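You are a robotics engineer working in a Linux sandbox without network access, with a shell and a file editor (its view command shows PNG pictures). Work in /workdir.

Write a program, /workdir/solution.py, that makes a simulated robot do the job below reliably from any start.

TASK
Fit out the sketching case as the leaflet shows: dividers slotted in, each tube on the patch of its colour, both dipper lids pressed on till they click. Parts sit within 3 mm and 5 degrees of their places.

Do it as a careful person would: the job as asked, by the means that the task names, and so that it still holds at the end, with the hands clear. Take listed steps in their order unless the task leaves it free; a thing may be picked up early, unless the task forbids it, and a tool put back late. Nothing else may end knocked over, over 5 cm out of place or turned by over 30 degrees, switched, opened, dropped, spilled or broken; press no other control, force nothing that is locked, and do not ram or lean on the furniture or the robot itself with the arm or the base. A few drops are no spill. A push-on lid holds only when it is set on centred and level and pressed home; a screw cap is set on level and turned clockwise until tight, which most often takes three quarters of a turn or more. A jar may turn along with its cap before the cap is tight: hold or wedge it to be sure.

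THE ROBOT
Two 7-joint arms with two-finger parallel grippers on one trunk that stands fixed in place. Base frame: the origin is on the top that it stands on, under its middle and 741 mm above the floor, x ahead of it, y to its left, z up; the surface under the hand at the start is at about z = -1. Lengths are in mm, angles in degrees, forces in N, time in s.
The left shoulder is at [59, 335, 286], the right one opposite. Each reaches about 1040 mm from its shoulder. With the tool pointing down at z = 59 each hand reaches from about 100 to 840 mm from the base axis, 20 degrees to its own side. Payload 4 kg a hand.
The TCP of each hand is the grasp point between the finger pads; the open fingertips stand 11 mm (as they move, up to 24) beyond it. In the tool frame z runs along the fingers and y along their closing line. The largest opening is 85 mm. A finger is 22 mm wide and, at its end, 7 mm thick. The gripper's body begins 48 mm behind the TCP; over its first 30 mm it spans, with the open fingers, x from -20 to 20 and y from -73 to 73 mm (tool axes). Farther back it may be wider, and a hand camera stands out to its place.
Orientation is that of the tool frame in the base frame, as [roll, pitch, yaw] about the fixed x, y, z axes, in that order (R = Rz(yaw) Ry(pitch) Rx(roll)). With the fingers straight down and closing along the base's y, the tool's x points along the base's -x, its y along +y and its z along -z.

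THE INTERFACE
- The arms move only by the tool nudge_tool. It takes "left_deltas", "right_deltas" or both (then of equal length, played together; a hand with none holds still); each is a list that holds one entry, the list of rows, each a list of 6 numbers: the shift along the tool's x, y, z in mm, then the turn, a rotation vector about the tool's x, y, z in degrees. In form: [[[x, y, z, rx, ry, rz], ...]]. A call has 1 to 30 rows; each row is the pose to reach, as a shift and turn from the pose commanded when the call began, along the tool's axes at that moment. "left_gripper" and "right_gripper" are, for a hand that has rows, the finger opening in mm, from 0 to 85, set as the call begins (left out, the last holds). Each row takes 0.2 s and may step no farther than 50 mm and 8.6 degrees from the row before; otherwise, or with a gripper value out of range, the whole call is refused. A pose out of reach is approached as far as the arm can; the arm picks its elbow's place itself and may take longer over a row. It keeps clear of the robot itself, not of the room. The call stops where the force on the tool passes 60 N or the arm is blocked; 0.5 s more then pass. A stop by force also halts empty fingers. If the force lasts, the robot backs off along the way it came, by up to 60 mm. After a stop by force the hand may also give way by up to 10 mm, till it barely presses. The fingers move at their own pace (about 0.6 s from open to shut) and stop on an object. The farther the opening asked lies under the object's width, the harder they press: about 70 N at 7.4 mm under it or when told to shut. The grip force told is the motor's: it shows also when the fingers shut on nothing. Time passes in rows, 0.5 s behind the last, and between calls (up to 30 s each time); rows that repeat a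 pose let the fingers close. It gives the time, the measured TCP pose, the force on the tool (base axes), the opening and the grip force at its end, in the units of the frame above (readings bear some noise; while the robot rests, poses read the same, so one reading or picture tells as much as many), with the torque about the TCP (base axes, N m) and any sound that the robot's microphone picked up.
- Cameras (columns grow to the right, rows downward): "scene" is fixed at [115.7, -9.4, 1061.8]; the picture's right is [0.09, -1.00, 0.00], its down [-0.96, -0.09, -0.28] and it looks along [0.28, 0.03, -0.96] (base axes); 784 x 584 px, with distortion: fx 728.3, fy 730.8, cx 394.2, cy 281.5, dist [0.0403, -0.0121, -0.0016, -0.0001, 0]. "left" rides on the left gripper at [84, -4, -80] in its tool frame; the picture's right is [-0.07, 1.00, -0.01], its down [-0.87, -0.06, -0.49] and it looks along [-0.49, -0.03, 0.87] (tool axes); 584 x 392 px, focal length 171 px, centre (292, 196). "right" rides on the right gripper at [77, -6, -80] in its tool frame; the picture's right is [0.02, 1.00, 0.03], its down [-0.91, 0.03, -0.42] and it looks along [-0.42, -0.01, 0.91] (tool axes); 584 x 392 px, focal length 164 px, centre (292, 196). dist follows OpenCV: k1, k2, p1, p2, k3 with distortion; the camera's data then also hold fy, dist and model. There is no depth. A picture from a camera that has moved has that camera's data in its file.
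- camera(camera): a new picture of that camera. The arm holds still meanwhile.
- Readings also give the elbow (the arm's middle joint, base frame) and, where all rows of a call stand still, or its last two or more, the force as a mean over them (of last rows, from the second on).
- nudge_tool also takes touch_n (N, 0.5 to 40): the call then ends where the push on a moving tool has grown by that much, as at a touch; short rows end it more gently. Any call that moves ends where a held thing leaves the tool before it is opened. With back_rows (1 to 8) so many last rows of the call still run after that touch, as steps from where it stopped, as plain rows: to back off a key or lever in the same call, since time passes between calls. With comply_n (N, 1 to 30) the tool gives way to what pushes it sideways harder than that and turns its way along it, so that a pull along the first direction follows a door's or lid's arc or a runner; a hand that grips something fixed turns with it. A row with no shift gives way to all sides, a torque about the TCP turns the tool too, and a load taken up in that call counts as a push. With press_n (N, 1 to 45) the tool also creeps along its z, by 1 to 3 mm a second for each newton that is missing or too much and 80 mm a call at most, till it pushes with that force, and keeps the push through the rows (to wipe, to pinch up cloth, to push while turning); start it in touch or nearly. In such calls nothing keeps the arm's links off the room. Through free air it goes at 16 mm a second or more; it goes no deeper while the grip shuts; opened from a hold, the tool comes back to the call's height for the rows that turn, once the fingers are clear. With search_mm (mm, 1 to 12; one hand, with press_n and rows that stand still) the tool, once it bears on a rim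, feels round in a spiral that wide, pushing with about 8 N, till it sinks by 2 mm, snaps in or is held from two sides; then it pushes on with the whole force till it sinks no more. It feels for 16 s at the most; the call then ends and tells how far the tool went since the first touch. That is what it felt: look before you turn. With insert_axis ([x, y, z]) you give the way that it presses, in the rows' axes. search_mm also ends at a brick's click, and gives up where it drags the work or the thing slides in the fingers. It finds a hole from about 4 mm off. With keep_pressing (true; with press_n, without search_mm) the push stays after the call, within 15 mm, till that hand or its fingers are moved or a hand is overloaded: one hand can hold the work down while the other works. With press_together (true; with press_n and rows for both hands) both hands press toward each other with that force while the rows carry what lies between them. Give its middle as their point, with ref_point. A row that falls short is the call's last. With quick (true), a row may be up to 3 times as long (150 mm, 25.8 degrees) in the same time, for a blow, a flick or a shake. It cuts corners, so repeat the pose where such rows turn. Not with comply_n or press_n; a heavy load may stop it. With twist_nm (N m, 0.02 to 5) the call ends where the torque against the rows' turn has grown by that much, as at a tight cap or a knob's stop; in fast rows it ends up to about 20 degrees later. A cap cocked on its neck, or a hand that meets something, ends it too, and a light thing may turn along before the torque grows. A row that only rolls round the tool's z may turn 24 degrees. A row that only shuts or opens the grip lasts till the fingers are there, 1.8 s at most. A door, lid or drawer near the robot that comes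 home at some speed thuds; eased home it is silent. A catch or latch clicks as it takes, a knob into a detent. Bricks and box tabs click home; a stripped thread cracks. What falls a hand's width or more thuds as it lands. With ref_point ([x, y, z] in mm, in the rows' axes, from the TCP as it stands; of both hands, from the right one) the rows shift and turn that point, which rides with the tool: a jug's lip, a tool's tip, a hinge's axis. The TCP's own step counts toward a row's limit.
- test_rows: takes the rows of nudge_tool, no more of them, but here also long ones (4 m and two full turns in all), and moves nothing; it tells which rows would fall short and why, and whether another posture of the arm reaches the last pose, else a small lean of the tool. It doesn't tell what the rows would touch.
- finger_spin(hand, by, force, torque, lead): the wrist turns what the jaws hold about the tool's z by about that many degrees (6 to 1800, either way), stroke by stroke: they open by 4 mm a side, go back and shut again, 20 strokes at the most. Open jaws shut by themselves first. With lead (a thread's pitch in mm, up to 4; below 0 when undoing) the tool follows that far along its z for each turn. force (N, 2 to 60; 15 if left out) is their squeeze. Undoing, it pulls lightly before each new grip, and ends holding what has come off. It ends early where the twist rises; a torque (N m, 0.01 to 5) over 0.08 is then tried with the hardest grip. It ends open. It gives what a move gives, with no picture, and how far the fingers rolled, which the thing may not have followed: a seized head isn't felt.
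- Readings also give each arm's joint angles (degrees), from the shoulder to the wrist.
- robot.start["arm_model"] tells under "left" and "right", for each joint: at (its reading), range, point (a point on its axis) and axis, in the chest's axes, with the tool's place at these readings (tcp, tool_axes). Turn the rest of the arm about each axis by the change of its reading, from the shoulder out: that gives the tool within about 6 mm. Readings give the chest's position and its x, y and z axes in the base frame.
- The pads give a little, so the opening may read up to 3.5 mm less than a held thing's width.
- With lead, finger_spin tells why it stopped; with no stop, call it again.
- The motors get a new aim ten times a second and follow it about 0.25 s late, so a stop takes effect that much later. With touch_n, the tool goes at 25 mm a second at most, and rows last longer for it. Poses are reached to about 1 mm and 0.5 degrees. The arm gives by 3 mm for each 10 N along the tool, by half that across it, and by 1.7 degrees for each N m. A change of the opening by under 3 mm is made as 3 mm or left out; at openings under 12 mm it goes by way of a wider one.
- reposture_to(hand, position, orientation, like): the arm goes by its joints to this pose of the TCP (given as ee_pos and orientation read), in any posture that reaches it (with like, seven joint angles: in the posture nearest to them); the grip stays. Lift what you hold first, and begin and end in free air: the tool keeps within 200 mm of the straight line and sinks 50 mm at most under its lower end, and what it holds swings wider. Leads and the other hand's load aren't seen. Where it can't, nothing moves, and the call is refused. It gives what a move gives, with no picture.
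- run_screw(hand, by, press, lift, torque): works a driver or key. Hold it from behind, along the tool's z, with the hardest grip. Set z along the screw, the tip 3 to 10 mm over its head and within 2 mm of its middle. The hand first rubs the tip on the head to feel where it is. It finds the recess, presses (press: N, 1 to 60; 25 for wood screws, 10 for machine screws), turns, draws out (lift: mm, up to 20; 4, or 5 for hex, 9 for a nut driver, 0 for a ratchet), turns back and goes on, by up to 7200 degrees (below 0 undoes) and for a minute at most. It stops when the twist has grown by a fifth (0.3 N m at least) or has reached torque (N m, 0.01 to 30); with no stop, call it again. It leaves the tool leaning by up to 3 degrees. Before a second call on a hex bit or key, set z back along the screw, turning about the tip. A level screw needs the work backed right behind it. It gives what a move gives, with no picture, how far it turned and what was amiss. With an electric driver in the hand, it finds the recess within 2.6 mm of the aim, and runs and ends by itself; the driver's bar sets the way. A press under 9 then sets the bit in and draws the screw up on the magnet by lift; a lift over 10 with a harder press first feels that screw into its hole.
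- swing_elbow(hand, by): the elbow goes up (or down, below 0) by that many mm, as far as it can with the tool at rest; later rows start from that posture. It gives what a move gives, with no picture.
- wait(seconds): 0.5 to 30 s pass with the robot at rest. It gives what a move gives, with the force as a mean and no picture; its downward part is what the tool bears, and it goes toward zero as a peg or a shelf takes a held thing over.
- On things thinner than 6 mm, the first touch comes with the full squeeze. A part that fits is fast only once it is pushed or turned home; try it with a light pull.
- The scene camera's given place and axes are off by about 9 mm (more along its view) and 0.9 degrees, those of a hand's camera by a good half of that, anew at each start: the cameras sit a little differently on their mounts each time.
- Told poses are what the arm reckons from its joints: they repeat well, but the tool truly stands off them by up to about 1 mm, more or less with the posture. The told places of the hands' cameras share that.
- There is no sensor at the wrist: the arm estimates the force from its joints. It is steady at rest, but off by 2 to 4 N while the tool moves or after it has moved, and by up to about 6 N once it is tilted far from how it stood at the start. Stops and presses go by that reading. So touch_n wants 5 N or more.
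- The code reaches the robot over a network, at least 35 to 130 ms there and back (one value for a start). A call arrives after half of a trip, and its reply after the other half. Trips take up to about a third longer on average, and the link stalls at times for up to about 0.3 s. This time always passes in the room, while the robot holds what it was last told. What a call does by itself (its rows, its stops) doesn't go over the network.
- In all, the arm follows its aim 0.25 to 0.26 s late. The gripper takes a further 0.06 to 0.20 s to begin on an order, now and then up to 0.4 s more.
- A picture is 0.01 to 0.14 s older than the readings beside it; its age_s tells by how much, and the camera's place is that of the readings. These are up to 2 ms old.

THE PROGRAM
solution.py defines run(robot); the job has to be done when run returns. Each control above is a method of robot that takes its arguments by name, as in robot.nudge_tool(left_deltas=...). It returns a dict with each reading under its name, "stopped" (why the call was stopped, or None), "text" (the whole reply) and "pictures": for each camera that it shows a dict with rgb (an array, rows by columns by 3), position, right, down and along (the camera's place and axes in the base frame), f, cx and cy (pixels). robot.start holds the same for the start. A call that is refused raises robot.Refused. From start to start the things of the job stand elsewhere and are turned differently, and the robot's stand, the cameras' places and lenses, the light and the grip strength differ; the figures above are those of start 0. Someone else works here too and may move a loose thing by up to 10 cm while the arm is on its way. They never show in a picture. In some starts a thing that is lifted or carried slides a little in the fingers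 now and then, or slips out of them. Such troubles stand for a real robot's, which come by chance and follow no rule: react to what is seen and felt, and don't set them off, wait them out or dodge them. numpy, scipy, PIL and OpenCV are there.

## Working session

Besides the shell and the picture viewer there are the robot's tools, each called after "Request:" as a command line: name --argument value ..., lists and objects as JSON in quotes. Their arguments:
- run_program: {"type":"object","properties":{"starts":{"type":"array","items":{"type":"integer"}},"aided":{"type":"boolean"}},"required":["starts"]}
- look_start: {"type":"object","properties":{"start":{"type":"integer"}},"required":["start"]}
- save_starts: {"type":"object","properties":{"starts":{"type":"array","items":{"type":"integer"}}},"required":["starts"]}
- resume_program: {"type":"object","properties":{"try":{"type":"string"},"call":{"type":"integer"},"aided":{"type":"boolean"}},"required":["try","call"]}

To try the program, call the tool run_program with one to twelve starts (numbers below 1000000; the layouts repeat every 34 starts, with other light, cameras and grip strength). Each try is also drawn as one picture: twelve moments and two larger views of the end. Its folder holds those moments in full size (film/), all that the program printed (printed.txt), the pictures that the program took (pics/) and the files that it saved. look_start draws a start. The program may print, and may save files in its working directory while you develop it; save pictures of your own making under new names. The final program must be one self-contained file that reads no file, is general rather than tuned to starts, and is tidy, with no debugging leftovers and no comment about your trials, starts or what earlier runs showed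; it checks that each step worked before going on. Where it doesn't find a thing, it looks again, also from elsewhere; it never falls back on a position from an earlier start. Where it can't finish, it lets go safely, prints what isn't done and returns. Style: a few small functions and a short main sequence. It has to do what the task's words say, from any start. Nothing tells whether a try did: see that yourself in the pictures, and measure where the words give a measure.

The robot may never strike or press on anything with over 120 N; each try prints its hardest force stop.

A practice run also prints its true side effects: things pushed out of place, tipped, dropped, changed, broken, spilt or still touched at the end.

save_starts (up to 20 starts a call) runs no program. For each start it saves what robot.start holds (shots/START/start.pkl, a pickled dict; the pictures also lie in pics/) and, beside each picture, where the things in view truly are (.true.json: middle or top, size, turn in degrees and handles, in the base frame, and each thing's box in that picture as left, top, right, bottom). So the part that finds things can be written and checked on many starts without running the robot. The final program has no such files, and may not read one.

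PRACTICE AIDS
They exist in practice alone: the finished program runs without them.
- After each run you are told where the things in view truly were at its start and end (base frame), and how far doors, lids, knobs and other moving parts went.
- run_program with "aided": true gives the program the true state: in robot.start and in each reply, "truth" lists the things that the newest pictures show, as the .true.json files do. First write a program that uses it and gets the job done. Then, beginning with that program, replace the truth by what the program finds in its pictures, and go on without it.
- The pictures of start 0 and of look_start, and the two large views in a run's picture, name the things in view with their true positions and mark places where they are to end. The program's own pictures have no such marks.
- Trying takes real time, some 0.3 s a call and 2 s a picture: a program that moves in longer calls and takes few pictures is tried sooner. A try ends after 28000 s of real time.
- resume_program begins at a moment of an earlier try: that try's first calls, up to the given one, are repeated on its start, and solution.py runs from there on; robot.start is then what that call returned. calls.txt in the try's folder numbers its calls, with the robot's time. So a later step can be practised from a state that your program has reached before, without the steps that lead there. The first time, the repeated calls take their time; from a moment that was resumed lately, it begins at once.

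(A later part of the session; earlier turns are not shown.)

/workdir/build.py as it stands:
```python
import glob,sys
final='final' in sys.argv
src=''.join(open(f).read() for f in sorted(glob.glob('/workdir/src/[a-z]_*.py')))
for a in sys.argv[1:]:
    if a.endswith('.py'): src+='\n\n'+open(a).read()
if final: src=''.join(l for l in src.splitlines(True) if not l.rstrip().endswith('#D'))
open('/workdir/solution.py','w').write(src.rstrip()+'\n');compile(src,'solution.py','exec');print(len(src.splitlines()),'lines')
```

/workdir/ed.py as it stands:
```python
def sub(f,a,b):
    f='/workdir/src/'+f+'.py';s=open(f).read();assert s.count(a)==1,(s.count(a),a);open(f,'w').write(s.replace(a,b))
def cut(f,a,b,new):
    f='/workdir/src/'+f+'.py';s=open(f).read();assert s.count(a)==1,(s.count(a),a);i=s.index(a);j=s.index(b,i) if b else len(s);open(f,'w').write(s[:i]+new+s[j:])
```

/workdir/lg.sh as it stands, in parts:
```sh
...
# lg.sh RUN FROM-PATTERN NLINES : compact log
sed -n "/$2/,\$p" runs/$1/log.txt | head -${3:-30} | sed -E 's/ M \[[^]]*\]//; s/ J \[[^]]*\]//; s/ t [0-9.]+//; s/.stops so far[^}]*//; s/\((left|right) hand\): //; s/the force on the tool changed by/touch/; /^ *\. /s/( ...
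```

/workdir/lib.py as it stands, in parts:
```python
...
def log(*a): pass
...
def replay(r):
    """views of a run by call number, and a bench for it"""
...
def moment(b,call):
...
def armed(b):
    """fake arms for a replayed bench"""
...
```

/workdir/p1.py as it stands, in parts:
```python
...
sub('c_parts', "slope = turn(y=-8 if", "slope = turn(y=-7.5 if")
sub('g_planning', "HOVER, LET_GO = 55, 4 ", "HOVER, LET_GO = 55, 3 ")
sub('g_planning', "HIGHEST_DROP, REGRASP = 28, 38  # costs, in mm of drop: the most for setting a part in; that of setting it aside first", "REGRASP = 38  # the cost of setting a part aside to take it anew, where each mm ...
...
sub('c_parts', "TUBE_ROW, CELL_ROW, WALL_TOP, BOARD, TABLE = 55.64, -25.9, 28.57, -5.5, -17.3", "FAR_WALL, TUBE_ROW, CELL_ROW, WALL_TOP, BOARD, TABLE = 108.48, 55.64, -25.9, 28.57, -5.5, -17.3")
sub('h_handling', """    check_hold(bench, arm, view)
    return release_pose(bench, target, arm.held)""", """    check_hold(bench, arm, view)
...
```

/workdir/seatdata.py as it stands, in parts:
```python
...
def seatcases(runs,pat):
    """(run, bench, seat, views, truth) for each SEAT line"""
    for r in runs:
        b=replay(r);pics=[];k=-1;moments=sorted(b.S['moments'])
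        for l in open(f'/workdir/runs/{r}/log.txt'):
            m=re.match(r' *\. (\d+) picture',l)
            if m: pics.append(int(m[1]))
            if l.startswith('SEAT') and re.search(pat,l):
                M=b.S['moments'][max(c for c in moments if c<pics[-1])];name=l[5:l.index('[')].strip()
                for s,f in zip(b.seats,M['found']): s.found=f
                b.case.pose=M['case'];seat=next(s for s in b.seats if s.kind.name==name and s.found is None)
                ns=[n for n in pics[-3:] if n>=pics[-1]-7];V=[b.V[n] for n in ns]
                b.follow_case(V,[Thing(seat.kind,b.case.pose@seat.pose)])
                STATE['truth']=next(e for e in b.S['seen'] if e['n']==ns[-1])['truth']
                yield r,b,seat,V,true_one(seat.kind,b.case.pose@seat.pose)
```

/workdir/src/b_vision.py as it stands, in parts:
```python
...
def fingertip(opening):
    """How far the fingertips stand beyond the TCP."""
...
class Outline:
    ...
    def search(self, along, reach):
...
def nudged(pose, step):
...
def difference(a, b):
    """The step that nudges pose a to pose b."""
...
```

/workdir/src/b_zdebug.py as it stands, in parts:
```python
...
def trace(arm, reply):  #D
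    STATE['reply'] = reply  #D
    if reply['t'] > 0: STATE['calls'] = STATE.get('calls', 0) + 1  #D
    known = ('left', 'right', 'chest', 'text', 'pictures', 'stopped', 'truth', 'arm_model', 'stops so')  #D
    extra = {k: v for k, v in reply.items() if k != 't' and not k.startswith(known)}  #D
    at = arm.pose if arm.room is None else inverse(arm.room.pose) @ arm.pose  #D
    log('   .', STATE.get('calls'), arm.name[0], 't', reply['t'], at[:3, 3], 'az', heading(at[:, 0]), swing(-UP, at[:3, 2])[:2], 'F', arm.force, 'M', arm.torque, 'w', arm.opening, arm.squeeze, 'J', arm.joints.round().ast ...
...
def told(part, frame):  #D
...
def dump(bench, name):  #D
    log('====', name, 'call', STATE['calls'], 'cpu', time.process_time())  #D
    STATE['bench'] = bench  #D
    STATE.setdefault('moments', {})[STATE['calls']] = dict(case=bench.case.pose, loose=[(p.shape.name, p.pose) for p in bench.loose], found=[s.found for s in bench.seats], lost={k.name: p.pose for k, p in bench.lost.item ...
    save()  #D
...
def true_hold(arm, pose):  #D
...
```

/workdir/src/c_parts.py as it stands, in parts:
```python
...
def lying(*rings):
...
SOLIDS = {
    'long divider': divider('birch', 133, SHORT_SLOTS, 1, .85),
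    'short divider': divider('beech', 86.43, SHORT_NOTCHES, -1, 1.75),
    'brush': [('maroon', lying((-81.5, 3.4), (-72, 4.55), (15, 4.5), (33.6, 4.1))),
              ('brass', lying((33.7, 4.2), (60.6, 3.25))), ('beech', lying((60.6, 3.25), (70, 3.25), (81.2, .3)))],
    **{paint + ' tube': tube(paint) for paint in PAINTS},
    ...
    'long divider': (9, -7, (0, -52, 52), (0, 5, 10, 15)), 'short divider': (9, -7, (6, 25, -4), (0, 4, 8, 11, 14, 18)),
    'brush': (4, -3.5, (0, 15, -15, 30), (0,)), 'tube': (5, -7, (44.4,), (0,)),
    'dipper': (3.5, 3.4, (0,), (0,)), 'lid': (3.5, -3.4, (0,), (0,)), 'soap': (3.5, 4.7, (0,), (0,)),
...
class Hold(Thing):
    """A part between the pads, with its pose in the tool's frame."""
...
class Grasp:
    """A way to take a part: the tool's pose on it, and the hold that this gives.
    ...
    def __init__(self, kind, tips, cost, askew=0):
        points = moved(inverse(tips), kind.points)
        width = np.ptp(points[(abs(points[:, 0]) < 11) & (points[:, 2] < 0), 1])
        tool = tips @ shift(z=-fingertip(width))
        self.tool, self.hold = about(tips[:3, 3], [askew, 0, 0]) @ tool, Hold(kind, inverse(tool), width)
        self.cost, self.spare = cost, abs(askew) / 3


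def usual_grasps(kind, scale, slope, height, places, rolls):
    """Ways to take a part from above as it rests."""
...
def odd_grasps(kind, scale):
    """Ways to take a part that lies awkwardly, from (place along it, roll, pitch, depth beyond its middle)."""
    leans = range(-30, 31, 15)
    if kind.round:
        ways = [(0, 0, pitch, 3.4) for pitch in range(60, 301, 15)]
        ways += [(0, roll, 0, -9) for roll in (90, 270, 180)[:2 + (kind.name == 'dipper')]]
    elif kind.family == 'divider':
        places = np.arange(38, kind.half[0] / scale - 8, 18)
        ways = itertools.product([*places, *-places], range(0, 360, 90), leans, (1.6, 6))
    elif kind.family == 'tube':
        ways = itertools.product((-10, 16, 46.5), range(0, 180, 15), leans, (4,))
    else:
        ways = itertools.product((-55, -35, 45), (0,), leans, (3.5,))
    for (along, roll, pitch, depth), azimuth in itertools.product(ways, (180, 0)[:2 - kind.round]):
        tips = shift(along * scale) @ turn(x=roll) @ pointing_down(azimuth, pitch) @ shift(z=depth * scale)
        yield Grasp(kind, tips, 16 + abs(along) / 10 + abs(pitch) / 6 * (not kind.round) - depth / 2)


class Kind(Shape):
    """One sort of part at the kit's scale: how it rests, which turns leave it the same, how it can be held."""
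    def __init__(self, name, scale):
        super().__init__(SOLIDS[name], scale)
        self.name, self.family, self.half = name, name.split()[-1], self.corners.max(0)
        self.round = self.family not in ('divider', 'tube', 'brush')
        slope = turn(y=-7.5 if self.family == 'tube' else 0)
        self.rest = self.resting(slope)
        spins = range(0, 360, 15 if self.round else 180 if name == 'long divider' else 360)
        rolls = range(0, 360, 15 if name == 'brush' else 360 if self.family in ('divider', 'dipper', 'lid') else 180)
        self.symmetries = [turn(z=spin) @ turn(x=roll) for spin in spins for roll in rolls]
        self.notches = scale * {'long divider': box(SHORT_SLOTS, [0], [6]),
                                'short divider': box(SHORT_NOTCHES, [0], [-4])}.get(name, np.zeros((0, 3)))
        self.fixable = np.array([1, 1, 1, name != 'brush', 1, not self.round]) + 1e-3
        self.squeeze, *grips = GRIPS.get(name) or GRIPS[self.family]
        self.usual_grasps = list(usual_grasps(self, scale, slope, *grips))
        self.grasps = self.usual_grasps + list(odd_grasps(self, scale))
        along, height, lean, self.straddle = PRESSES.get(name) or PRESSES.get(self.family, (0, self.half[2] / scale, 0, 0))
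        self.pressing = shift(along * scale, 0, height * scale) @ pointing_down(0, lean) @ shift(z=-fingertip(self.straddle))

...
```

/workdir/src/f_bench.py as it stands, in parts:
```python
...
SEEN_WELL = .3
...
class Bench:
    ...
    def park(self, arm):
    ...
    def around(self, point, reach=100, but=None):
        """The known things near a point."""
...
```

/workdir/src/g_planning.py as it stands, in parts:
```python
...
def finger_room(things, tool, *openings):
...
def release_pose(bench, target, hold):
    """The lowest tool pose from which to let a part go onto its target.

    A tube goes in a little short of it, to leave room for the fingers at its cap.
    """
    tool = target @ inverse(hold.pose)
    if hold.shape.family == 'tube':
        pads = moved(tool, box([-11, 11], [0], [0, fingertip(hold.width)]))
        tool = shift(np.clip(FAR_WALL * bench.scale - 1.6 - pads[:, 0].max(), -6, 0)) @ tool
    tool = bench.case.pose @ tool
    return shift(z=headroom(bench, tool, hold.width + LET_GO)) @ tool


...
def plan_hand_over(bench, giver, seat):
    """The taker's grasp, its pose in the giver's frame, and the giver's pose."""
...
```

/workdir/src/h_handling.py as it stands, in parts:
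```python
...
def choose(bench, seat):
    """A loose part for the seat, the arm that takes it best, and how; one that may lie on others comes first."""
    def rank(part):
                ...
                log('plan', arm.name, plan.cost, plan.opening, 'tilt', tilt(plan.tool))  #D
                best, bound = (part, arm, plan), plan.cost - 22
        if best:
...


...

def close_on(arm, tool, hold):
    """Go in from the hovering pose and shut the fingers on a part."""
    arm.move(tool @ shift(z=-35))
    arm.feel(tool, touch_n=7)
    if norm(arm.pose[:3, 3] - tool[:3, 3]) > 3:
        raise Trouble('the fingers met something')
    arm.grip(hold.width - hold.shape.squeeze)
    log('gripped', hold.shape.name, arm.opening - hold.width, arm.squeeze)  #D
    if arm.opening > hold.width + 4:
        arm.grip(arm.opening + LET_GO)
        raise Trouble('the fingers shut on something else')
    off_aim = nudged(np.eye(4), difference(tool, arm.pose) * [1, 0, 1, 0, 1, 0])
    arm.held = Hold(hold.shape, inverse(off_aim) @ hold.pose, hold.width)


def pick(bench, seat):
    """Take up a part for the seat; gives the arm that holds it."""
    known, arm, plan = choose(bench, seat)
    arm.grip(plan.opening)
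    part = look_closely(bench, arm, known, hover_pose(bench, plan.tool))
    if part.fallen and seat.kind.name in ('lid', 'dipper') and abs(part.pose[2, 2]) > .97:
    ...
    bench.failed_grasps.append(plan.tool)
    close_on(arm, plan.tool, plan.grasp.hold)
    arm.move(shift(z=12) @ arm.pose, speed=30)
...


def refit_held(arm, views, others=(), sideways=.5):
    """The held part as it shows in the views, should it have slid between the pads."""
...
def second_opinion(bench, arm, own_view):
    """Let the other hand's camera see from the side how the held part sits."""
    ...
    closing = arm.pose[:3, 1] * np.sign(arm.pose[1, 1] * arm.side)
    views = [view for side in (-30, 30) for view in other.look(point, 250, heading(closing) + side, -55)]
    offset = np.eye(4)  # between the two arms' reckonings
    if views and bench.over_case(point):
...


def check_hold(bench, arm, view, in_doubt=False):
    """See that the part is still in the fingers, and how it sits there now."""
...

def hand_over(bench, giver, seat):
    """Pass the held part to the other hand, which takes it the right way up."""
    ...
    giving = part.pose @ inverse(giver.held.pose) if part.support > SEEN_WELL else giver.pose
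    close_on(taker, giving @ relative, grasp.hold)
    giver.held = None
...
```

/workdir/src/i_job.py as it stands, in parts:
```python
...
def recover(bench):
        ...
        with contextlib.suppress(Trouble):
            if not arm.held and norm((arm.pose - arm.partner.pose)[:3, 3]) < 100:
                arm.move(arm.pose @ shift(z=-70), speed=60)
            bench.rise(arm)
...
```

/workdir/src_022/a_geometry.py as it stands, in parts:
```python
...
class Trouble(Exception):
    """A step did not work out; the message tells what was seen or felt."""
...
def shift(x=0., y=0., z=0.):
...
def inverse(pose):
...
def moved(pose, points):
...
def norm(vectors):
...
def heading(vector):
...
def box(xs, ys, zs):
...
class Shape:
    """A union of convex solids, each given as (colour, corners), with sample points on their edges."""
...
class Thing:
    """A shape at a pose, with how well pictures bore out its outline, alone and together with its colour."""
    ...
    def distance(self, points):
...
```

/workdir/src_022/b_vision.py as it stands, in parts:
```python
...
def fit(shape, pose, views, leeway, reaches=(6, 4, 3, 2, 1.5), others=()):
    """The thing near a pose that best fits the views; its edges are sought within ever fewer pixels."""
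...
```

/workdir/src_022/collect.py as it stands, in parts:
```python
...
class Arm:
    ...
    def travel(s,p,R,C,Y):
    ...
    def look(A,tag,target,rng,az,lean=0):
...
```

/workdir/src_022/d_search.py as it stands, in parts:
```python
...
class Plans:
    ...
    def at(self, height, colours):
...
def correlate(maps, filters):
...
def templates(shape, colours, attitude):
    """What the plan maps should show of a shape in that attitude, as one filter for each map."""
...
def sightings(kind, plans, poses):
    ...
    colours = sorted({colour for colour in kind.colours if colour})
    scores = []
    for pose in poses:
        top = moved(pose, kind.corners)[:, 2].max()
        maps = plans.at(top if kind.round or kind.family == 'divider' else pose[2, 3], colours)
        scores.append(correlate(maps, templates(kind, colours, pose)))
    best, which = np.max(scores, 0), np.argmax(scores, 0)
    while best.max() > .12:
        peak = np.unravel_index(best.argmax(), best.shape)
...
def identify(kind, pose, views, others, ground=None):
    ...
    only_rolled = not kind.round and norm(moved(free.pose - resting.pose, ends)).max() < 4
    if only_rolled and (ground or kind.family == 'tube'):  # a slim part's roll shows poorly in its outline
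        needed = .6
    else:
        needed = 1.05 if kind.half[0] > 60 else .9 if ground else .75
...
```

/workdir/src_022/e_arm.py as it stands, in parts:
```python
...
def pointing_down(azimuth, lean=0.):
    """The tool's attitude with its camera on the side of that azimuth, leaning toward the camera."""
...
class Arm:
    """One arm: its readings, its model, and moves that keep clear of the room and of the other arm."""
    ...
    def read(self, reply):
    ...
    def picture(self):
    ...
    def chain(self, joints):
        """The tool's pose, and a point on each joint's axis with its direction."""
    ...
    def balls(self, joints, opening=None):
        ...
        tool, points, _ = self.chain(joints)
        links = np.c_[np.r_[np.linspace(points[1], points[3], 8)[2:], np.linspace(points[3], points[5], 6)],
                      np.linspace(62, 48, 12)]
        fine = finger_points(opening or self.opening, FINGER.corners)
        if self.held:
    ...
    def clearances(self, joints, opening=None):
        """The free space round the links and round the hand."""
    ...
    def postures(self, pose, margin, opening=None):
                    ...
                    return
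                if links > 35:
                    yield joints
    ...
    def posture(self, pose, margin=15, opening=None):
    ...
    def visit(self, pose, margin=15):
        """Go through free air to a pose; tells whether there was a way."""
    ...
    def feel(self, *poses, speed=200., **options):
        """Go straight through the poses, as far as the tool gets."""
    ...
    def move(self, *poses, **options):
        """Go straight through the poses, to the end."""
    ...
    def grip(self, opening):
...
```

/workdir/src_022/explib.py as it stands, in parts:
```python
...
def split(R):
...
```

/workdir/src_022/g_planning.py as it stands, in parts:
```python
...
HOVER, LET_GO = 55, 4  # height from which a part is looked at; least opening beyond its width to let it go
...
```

View /workdir/v/s.png

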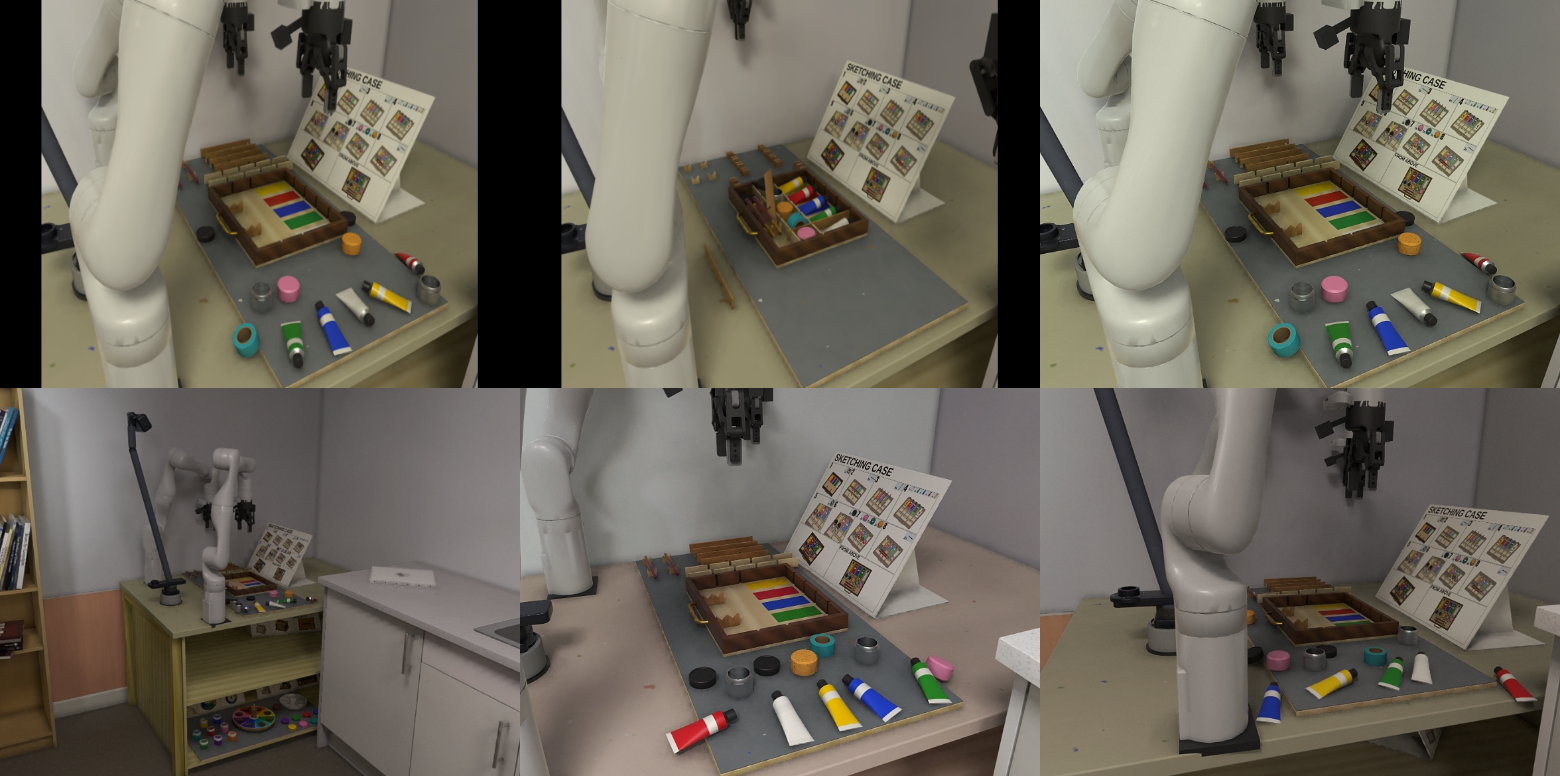

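```bash
cd /workdir && python3 - <<'EOF'
from lib import *
import re,collections
C=collections.defaultdict(list)
for r in sorted(glob.glob('runs/022*')+glob.glob('runs/01[789]*')):
    try: b=armed(replay(r.split('/')[1]))
    except Exception: continue
    for m in re.finditer(r' \. (\d+) ([lr]) t .* J \[(.*?)\]',open(r+'/log.txt').read()):
        a=b.arms[m[2]=='r']
        if a is not b.rack_arm: continue
        _,P,A=a.chain(np.array(m[3].split(),float))
        for j,off in ((1,42),(3,42),(5,30)):
            for s in (-1,1): C[m[2],j,s].append((round(a.room.distance((P[j]+s*off*A[j])[None])[0]),r[9:],int(m[1])))
for k in sorted(C): print(k,sorted(C[k])[:4])
for a in b.arms: print(a.chain(np.array([0,30,0,90,0,60,0.]))[2][[1,3,5]].round(1).tolist(),a.chain(np.array([0,30,0,90,0,60,0.]))[1][:,1].round())
EOF
```

```text
('l', 1, -1) [(86, 'start15', 659), (86, 'start15', 817), (88, 'start15', 499), (88, 'start15', 738)]
('l', 1, 1) [(60, 'start15', 1), (60, 'start15', 1), (60, 'start15', 58), (60, 'start15', 58)]
('l', 3, -1) [(81, 'start15', 580), (82, 'start15', 578), (82, 'start15', 579), (82, 'start15', 896)]
('l', 3, 1) [(24, 'start1', 2236), (25, 'start1', 799), (28, 'start15', 579), (28, 'start15', 580)]
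('l', 5, -1) [(73, 'start5', 347), (87, 'start10', 217), (87, 'start10', 218), (87, 'start10', 219)]
('l', 5, 1) [(44, 'start12', 58), (44, 'start12', 58), (44, 'start12', 616), (46, 'start10', 842)]
('r', 1, -1) [(34, 'start19', 44), (42, 'start19', 48), (45, 'start8', 44), (46, 'start19', 52)]
('r', 1, 1) [(56, 'start19', 1), (56, 'start8', 1), (56, 'start8', 1), (57, 'start8', 60)]
('r', 3, -1) [(71, 'start8', 60), (76, 'start8', 60), (80, 'start19', 60), (80, 'start8', 170)]
('r', 3, 1) [(127, 'start8', 121), (127, 'start8', 122), (131, 'start8', 119), (131, 'start8', 120)]
('r', 5, -1) [(46, 'start8', 58), (47, 'start8', 58), (47, 'start8', 194), (48, 'start8', 193)]
('r', 5, 1) [(97, 'start8', 193), (97, 'start8', 194), (98, 'start8', 58), (99, 'start8', 58)]
[[0.0, 1.0, 0.0], [-0.0, 1.0, 0.0], [-0.0, 1.0, 0.0]] [330. 335. 342. 335. 329. 329. 329.]
[[-0.0, 1.0, 0.0], [-0.0, 1.0, 0.0], [-0.0, 1.0, 0.0]] [-330. -336. -342. -335. -329. -329. -329.]
```

```bash
cd /workdir && grep -l "hardest press" runs/0[12]*/log.txt | tr '\n' ' '; python3 - <<'EOF'
from lib import *
b=armed(moment(replay('022_start5'),340));l,r=b.arms
e=next(e for e in b.S['seen'] if e['n']==348);r.held=Hold(b.K[e['held'][0]],e['held'][1],3.9);r.opening=3.8
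r.joints=np.array([37,48,-2,72,-3,65,-32.]);r.pose=r.chain(r.joints)[0];l.joints=np.array([-4,4,4,95,0,81,3.]);l.pose=l.chain(l.joints)[0];l.opening=19.9
seat=next(s for s in b.seats if s.found is None)
g,rel,pose=plan_hand_over(b,r,seat);r.travel(pose);print(r.joints.round())
hover=r.pose@rel@shift(z=-HOVER);old=Arm.reposture
def rep(s,p,j): print(j.round(),moved(inverse(b.board),p[:3,3]).round(),np.round(s.clearances(j)),moved(inverse(b.board),s.chain(j)[1][3]).round());return old(s,p,j)
Arm.reposture=rep
l.visit(hover@shift(-20,-50,-30),2);print();l.visit(hover@shift(-20,50,-30),2);print();l.visit(hover,2)
EOF
```

```text
runs/019_start15/log.txt runs/022_start5/log.txt [ -3.  96. -36. 139.  49. -91. -27.]
[ -14.   69.   -4.   85.  -50.  105. -112.] [ 12. 112. 150.] [ 7. 16.] [ 50. 370. 430.]


[ -4.  73.  10.  90. -56. 108. -98.] [-22.  99. 100.] [33. 21.] [ 66. 303. 397.]
```

```bash
cd /workdir && grep -m1 "hardest press" runs/019_start15/log.txt | cut -c1-420; cat > p2.py <<'EOF'
from ed import *
sub('e_arm', """        links = np.c_[np.r_[np.linspace(points[1], points[3], 8)[2:], np.linspace(points[3], points[5], 6)],
                      np.linspace(62, 48, 12)]
""", """        links = np.c_[np.r_[np.linspace(points[1], points[3], 8)[2:-1], np.linspace(points[3], points[5], 6)], LINK_RADII]
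""")
sub('e_arm', "MAST = ", "LINK_RADII = 62, 61, 60, 59, 60, 68, 56, 52, 50, 49, 52  # from the shoulder to the wrist\nMAST = ")
sub('e_arm', "if links > 35:", "if links > 28:")
sub('d_search', """    scores = []
    for pose in poses:
        top = moved(pose, kind.corners)[:, 2].max()
        maps = plans.at(top if kind.round or kind.family == 'divider' else pose[2, 3], colours)
        scores.append(correlate(maps, templates(kind, colours, pose)))
    best, which = np.max(scores, 0), np.argmax(scores, 0)
""", """    best = which = 0
    for index, pose in enumerate(poses):
        top = moved(pose, kind.corners)[:, 2].max()
        maps = plans.at(top if kind.round or kind.family == 'divider' else pose[2, 3], colours)
        score = correlate(maps, templates(kind, colours, pose))
        best, which = np.maximum(score, best), np.where(score > best, index, which)
""")
cut('h_handling', "def close_on", "def pick", '''def close_on(arm, tool, hold):
    """Go in from the hovering pose and shut the fingers on a part; for a shallow grip, feel for what it lies on."""
    kind = hold.shape
    shallow = moved(hold.pose, kind.corners)[:, 2].min() > fingertip(hold.width) - 4
    arm.move(tool @ shift(z=-35))
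    arm.feel(tool @ shift(z=3 * shallow), touch_n=7)
    if norm(difference(tool @ shift(z=shallow), arm.pose)[:3]) > 3.3:
        raise Trouble('the fingers met something')
    arm.grip(hold.width - kind.squeeze)
    if arm.squeeze < 10 and kind.name != 'sponge' and not arm.stopped:
        arm.grip(hold.width - 8)
    log('gripped', hold.shape.name, arm.opening - hold.width, arm.squeeze)  #D
    if arm.stopped or arm.opening > hold.width + 4:
        arm.grip(max(arm.opening, hold.width) + LET_GO)
        raise Trouble('the fingers shut on something else')
    off_aim = nudged(np.eye(4), difference(tool, arm.pose) * [1, 0, 1, 0, 1, 0])
    arm.held = Hold(kind, inverse(off_aim) @ hold.pose, hold.width)


''')
cut('h_handling', "def check_hold", "def hand_over", '''def as_gripped(arm, view):
    """The held part as it shows near its known pose, or None if it seems to have slid."""
    kind, pose = arm.held.shape, arm.pose @ arm.held.pose
    seen, slid = fit(kind, pose, [view], kind.fixable * [1, .5, .7, .5, 1, .5], (3, 2, 1.5)), refit_held(arm, [view])
    log('hold', difference(pose, seen.pose), seen.outlined, 'slid', difference(pose, slid.pose), slid.outlined, 'w', arm.opening - arm.held.width, arm.squeeze)  #D
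    true_hold(arm, pose)  #D
    if not (slid.support > .6 * SEEN_WELL if kind.name == 'sponge' else arm.squeeze > 1.5 and arm.opening > 2):
        arm.held = None
        raise Trouble('it is not in the fingers')
    return seen if seen.outlined > .7 * slid.outlined else None


def check_hold(bench, arm, view, in_doubt=False):
    """See that the part is still in the fingers and how it sits there; if in doubt, against another background."""
    seen = as_gripped(arm, view)
    if seen is None and arm.visit(shift(z=60) @ arm.pose):
        view = arm.picture()
        seen = as_gripped(arm, view)
    if seen is None or in_doubt:
        seen = second_opinion(bench, arm, view)
    arm.held.pose = inverse(arm.pose) @ seen.pose


''')
sub('h_handling', """    views = [view for side in (-30, 30) for view in other.look(point, 250, heading(closing) + side, -55)]
""", """    views = [view for azimuth in heading(closing) + np.array([-30, 30])
             for view in other.look(point, 250, azimuth, -55) or other.look(point, 330, azimuth, -45)]
""")
sub('i_job', """            if not arm.held and norm((arm.pose - arm.partner.pose)[:3, 3]) < 100:
""", """            if not arm.held and arm.squeeze > 1.5:
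                arm.grip(arm.opening + 2 * LET_GO)
            if not arm.held and norm((arm.pose - arm.partner.pose)[:3, 3]) < 100:
""")
sub('d_search', """    if only_rolled and (ground or kind.family == 'tube'):  # a slim part's roll shows poorly in its outline
        needed = .6
""", """    if kind.family == 'tube' and not ground:
        needed = .4
    elif only_rolled and ground:  # a slim part's roll shows poorly in its outline
        needed = .6
""")
sub('c_parts', "abs(pitch) / 6 * (not kind.round) - depth / 2)", "abs(pitch) / 6 * (not kind.round) - min(depth, 4) * 1.5 ** (depth > 0))")
sub('b_zdebug', "'cpu', time.process_time())", "'cpu', time.process_time(), 'MB', __import__('resource').getrusage(0).ru_maxrss // 1024)")
sub('b_zdebug', "'stops so')", "'stops so', 'hardest')")
EOF
python3 p2.py; cat t15.py
```

```text
 . 578 l t 1161.8 [ 12.35 -25.21 470.85] az -81.51 [-30.6 -20.11] F [-0.1 2.6 -2.4] M [-0.6 -0.14 -0.27] w 42.8 0.1 J [98 -8 48 91 1 58 28]  {'the left upper arm leant on something, up to 36 N': '', 'hardest press of base, trunk or arm so far': '36 N'}
from lib import *
from multiprocessing import Pool
def one(r):
    b=replay(r);armed(moment(b,min(b.S['moments'])));line=[];t=time.time()
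    for seat in b.seats:
        try:
            for a in sorted(b.arms,key=lambda a:a.pose[2,3]): b.park(a)
            part,arm,(cost,g,tool,op)=choose(b,seat)
            arm.opening=op;h=hover_pose(b,tool);n=len(side_views(arm,part.position,h));arm.travel(h,2);b.loose.remove(part)
            arm.held=g.hold;arm.move(above(b,tool,g.hold,55));T=way_in(b,arm,seat,g.hold,tool)[1];st=T is None
            if st: arm.travel(above(b,spare_place(b,arm),g.hold,50))
            else: carry(b,arm,seat)
            arm.held=None
            if cost>25 or st or n==0 or arm is not b.arms_for(part.position)[0]: line.append('%s%s%d%s%s t%d'%(seat.kind.name[:3],arm.name[0].upper(),cost,'*'*(2-n),'S'*st,tilt(tool)))
        except Trouble as e:
            line.append(seat.kind.name+':'+str(e))
            for a in b.arms: a.held=None
        seat.found=seat.pose
    print(r,*line,'%.0fs'%(time.time()-t),len(b.hist),sep='  ',flush=True)
def latest():
    R={}
    for f in sorted(glob.glob('/workdir/runs/*/state.pkl')):
        r=f.split('/')[-2]
        if r>'016' and r.split('start')[1].isdigit(): R[int(r.split('start')[1])%34]=r
    return R
if __name__=='__main__':
    R=latest();Pool(2).map(one,[R[int(a)] for a in sys.argv[1:] or sorted(R)],1)
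```

```bash
cd /workdir && cat > p3.py <<'EOF'
from ed import *
sub('c_parts', "- min(depth, 4) * 1.5 ** (depth > 0))", "- depth / 2)")
sub('c_parts', """        width = np.ptp(points[(abs(points[:, 0]) < 11) & (points[:, 2] < 0), 1])
""", """        between = points[(abs(points[:, 0]) < 11) & (points[:, 2] < 0)]
        width, self.shallow = np.ptp(between[:, 1]), between[:, 2].min() > -4.5
""")
sub('c_parts', "self.cost, self.spare = cost, abs(askew) / 3", "self.cost, self.spare = cost + 6 * self.shallow, abs(askew) / 3")
sub('c_parts', "'brush': (4, -3.5,", "'brush': (4, -4.5,")
sub('c_parts', "itertools.product((-55, -35, 45), (0,), leans, (3.5,))", "itertools.product((-55, -35, 0, 45), (0,), leans, (3,))")
sub('h_handling', """def close_on(arm, tool, hold):""", "def close_on(arm, tool, grasp):")
sub('h_handling', """    kind = hold.shape
    shallow = moved(hold.pose, kind.corners)[:, 2].min() > fingertip(hold.width) - 4
""", """    hold, kind, further = grasp.hold, grasp.hold.shape, 3 * grasp.shallow
""")
sub('h_handling', """    arm.feel(tool @ shift(z=3 * shallow), touch_n=7)
    if norm(difference(tool @ shift(z=shallow), arm.pose)[:3]) > 3.3:
""", """    arm.feel(tool @ shift(z=further), touch_n=7)
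    if norm(arm.pose[:3, 3] - tool[:3, 3]) > 3 + further / 2:
""")
sub('h_handling', "close_on(arm, plan.tool, plan.grasp.hold)", "close_on(arm, plan.tool, plan.grasp)")
sub('h_handling', "close_on(taker, giving @ relative, grasp.hold)", "close_on(taker, giving @ relative, grasp)")
EOF
python3 p3.py; python3 - <<'EOF'
from lib import *
for s in (.96,1,1.04):
    k=Kind('red tube',s);print([round(g.hold.width,1) for g in k.usual_grasps],len(k.grasps),sorted({round(g.hold.width) for g in k.grasps}))
EOF
timeout 560 python3 t15.py 2>&1 | cut -c1-220
```

```text
[np.float64(14.1), np.float64(14.1)] 362 [14, 15, 16, 17, 18, 19, 20, 22, 23, 24, 25, 26, 28, 29]
[np.float64(14.7), np.float64(14.7)] 362 [15, 16, 17, 18, 19, 20, 21, 23, 24, 25, 26, 27, 29, 30]
[np.float64(15.3), np.float64(15.3)] 362 [15, 17, 18, 19, 20, 21, 23, 24, 25, 26, 27, 28, 30, 31, 32]
022_start1  greR25 t1  bluR30 t23  12s  103
022_start2  bluL3 t1  yelL1 t2  dipL3* t0  lidL0 t0  19s  109
019_start3  greR102S t9  15s  106
022_start5  greL3 t1  tapR30 t12  17s  101
018_start8  redR4* t10  16s  104
022_start10  greR39 t1  bluL64*S t29  yelR25 t6  bruL28* t45  24s  116
022_start12  bluR59S t20  16s  109
022_start15  whiR25 t6  greL1* t1  bluL1* t1  20s  106
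022_start14  whiR59S t16  bluR61S t20  dipL3* t0  26s  100
016_start16  yelL30* t23  23s  103
016_start17  whiL3 t6  bluR64S t24  lidL0 t0  21s  97
016_start18  whiL2 t8  bluL25 t3  lidL20 t11  17s  102
022_start20  whiL24 t8  16s  98
022_start19  lidL46* t14  31s  100
016_start22  greR30 t27  bluL25* t5  yelL31 t9  17s  102
022_start21  greR60S t8  bluL2 t11  yelR35* t6  spoR34 t30  20s  102
016_start25  bluR59S t18  14s  100
022_start23  bluR62S t21  19s  111
019_start26  bluL4 t6  12s  105
016_start27  yelL2* t5  13s  99
022_start32  bluL31 t17  redR57S t8  lidL0 t0  lidL0* t0  21s  104
```

```bash
cd /workdir && cat > p4.py <<'EOF'
from ed import *
sub('c_parts', """        tool = tips @ shift(z=-fingertip(width))
""", """        self.square = np.ptp(between[abs(between[:, 0]) < 8, 1]) > width - 1  # not just the pads' edges bear on it
        tool = tips @ shift(z=-fingertip(width))
""")
sub('c_parts', "self.grasps = self.usual_grasps + list(odd_grasps(self, scale))", "self.grasps = self.usual_grasps + [grasp for grasp in odd_grasps(self, scale) if grasp.square]")
sub('g_planning', "pads[:, 0].max(), -6, 0)", "pads[:, 0].max(), -5, 0)")
EOF
python3 p4.py; cat > t34.py <<'EOF'
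from lib import *
for n in SOLIDS:
    k=Kind(n,1.);print(n[:5],len(list(odd_grasps(k,1.))),len(k.grasps)-len(k.usual_grasps),end='; ')
print(sorted({round(g.hold.width) for g in Kind('red tube',1.).grasps}))
for r,name in (('019_start3','green'),('022_start1','green'),('022_start1','blue'),('022_start10','green'),('022_start10','yellow'),('022_start15','white'),('016_start22','blue'),('022_start21','yellow'),('022_start21','green')):
    b=replay(r);armed(moment(b,min(b.S['moments'])))
    for a in b.arms: b.park(a)
    for seat in b.seats:
        if seat.kind.name==name+' tube': break
        seat.found=seat.pose;b.loose.remove(next(p for p in b.loose if p.shape is seat.kind))
    part,arm,(cost,g,tool,op)=choose(b,seat);th=b.around(part.position,120,part)
    u=[(round(finger_room(th,part.pose@x.tool,15,21)),[a.posture(part.pose@x.tool,6,25) is not None for a in b.arms]) for x in seat.kind.usual_grasps]
    print(r,told(part,b.board)[:-13],'cost %.0f own %.0f w %.0f room %.0f'%(cost,g.cost,g.hold.width,finger_room(th,tool,g.hold.width,op)),u)
EOF
python3 t34.py
```

```text
long  800 800; short 480 480; brush 40 40; yello 360 352; red t 360 352; blue  360 352; green 360 352; white 360 328; soap 19 19; tape 19 19; spong 19 19; lid 19 19; dippe 20 20; [15, 16, 17, 18, 20, 21, 23, 24, 25, 26, 27, 29, 30]
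019_start3 green tube [ 147.4 -338.8    2.8] yaw 76.5 tilt [8.6 6.1] cost 103 own 15 w 30 room 12 [(-8, [False, True]), (-8, [False, True])]
022_start1 green tube [-214.3 -305.3   -2.2] yaw 52.1 tilt [ 11.2 -11. ] cost 2 own 0 w 14 room 18 [(18, [True, False]), (18, [True, False])]
022_start1 blue tube [-214.9 -177.3   -6. ] yaw 100.5 tilt [  7.  -20.3] cost 21 own 0 w 14 room 43 [(43, [True, False]), (43, [True, False])]
022_start10 green tube [   0.3 -317.5    2.4] yaw 48.8 tilt [ 5.9 -6.5] cost 40 own 0 w 14 room -0 [(0, [True, True]), (0, [True, True])]
022_start10 yellow tube [-111.6 -323.5    3. ] yaw 18.1 tilt [ 2.1 -8.1] cost 1 own 0 w 14 room 17 [(19, [True, False]), (19, [True, False])]
022_start15 white tube [ -81.4 -365.3    2.9] yaw -93.3 tilt [-9.1  2.4] cost 23 own 19 w 15 room 23 [(22, [False, False]), (22, [False, False])]
016_start22 blue tube [-200.6 -367.3    1. ] yaw 37.8 tilt [ 11.7 -16.8] cost 60 own 20 w 28 room 73 [(58, [True, False]), (58, [True, False])]
022_start21 yellow tube [  64.2 -393.8   -7.1] yaw 17.1 tilt [ 4.3 -8.1] cost 62 own 0 w 14 room 73 [(74, [False, True]), (74, [False, True])]
022_start21 green tube [ 179.1 -254.5   -0.6] yaw -1.5 tilt [-5.4  7. ] cost 61 own 15 w 29 room 17 [(15, [False, False]), (15, [False, False])]
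```

```bash
cd /workdir && cat > p5.py <<'EOF'
from ed import *
sub('c_parts', """        self.square = np.ptp(between[abs(between[:, 0]) < 8, 1]) > width - 1  # not just the pads' edges bear on it
""", "")
sub('c_parts', "self.grasps = self.usual_grasps + [grasp for grasp in odd_grasps(self, scale) if grasp.square]", "self.grasps = self.usual_grasps + list(odd_grasps(self, scale))")
EOF
python3 p5.py; python3 - <<'EOF'
from lib import *
for s in (.96,):
  k=Kind('red tube',s);cone=Thing(Shape([('red',lying((20,12.5),(28.7,12.1))),('red',lying((28.7,11.6),(33.1,7.15)))],s),np.eye(4))
  for along in (44.4,45.2,46.5,48):
    o=[]
    for pitch in (-37,-30,-22,-15,-7.5,0,7.5,15,22,30):
        tips=shift(along*s)@pointing_down(0,pitch)@shift(z=3.5);g=Grasp(k,tips,0)
        P=moved(tips,box([-11,11],[7.35*s],np.arange(-30,.1,.5)));far=moved(k.rest,P);far=far[far[:,2]<28.6*s,0].max()
        o.append('%d:%.1f/%.1f'%(pitch,cone.distance(P).min(),far+1.6-53.44*s))
    print(along,*o)
  g=k.usual_grasps[0];P=moved(g.tool,box([-11,11],[7.35*s],24.5+np.arange(-30,.1,.5)));print(cone.distance(P).min(),moved(k.rest,P)[:,0].max()+1.6-53.44*s)
EOF
```

```text
44.4 -37:0.9/12.7 -30:0.2/9.8 -22:-0.2/7.3 -15:-0.3/5.4 -7:-0.0/3.6 0:0.0/3.9 7:-0.0/4.1 15:-0.4/4.1 22:-1.0/3.9 30:-1.7/3.4
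45.2 -37:1.4/13.2 -30:0.7/10.6 -22:0.3/8.0 -15:0.3/6.1 -7:0.5/4.3 0:0.6/4.7 7:0.5/4.8 15:0.2/4.8 22:-0.5/4.6 30:-1.4/4.2
46.5 -37:2.3/14.5 -30:1.6/11.8 -22:1.4/9.2 -15:1.3/7.4 -7:1.5/5.6 0:1.9/5.9 7:1.5/6.1 15:1.0/6.1 22:0.4/5.9 30:-0.6/5.4
48 -37:3.4/15.9 -30:3.0/13.0 -22:2.8/10.6 -15:2.8/8.7 -7:2.9/7.0 0:3.3/7.3 7:2.7/7.5 15:2.1/7.5 22:1.4/7.3 30:0.4/6.8
0.5983009218985664 4.434081782916046
```

```bash
cd /workdir && python3 - <<'EOF'
from ed import *
sub('c_parts', "        ways = itertools.product((-10, 16, 46.5), range(0, 180, 15), leans, (4,))\n",
"""        ways = [*itertools.product((-10, 16), range(0, 180, 15), leans, (4,)),
                *itertools.product((45.2,), range(0, 180, 15), (-30, -18, -7, 4, 14), (3.5,))]
""")
EOF
python3 t34.py | cut -c1-200; python3 build.py
```

```text
long  800 800; short 480 480; brush 40 40; yello 360 360; red t 360 360; blue  360 360; green 360 360; white 360 360; soap 19 19; tape 19 19; spong 19 19; lid 19 19; dippe 20 20; [15, 16, 17, 18, 19, 
019_start3 green tube [ 147.4 -338.8    2.8] yaw 76.5 tilt [8.6 6.1] cost 89 own 20 w 15 room 1 [(-8, [False, True]), (-8, [False, True])]
022_start1 green tube [-214.3 -305.3   -2.2] yaw 52.1 tilt [ 11.2 -11. ] cost 25 own 21 w 14 room 21 [(18, [True, False]), (18, [True, False])]
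022_start1 blue tube [-214.9 -177.3   -6. ] yaw 100.5 tilt [  7.  -20.3] cost 28 own 21 w 14 room 40 [(43, [True, False]), (43, [True, False])]
022_start10 green tube [   0.3 -317.5    2.4] yaw 48.8 tilt [ 5.9 -6.5] cost 40 own 0 w 14 room -0 [(0, [True, True]), (0, [True, True])]
022_start10 yellow tube [-111.6 -323.5    3. ] yaw 18.1 tilt [ 2.1 -8.1] cost 26 own 21 w 14 room 21 [(19, [True, False]), (19, [True, False])]
022_start15 white tube [ -81.4 -365.3    2.9] yaw -93.3 tilt [-9.1  2.4] cost 30 own 22 w 15 room 26 [(22, [False, False]), (22, [False, False])]
016_start22 blue tube [-200.6 -367.3    1. ] yaw 37.8 tilt [ 11.7 -16.8] cost 25 own 21 w 14 room 53 [(58, [True, False]), (58, [True, False])]
022_start21 yellow tube [  64.2 -393.8   -7.1] yaw 17.1 tilt [ 4.3 -8.1] cost 21 own 20 w 14 room 73 [(74, [False, True]), (74, [False, True])]
022_start21 green tube [ 179.1 -254.5   -0.6] yaw -1.5 tilt [-5.4  7. ] cost 61 own 15 w 29 room 17 [(15, [False, False]), (15, [False, False])]
1863 lines
```

```bash
cd /workdir && python3 - <<'EOF'
from ed import *
sub('h_handling', "plan.cost - 22", "plan.cost - 12")
EOF
python3 build.py; cat > sum.py <<'EOF'
"""python3 sum.py RUN : one line per start"""
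import sys,glob,re,numpy as np
for d in sorted(glob.glob(f'runs/{sys.argv[1]}_*'),key=lambda d:int(d.split('start')[1].split('_')[0])):
    L=open(d+'/log.txt').read();P=open(d+'/printed.txt').read().strip().splitlines()
    tr=[];n=0
    for l in L.splitlines():
        m=re.match(r' *\. (\d+)',l)
        if m: n=m[1]
        if l.startswith('TROUBLE'): tr.append(n+' '+re.sub(r'stopped.*left the tool.*','SLIP',l[8:])[:48])
        if l.startswith('SECOND'): tr.append(n+' 2nd')
        if re.search('passed its limit|blocked|leant',l) and m: tr.append(n+' FORCE')
    end=re.search(r'==== end (.*)',L)
    print(d[9:],'|',P[-1][:60] if P else '-','|',end and end[1],'|','; '.join(tr)[:int(sys.argv[2]) if len(sys.argv)>2 else 300])
EOF
```

```text
1863 lines
```

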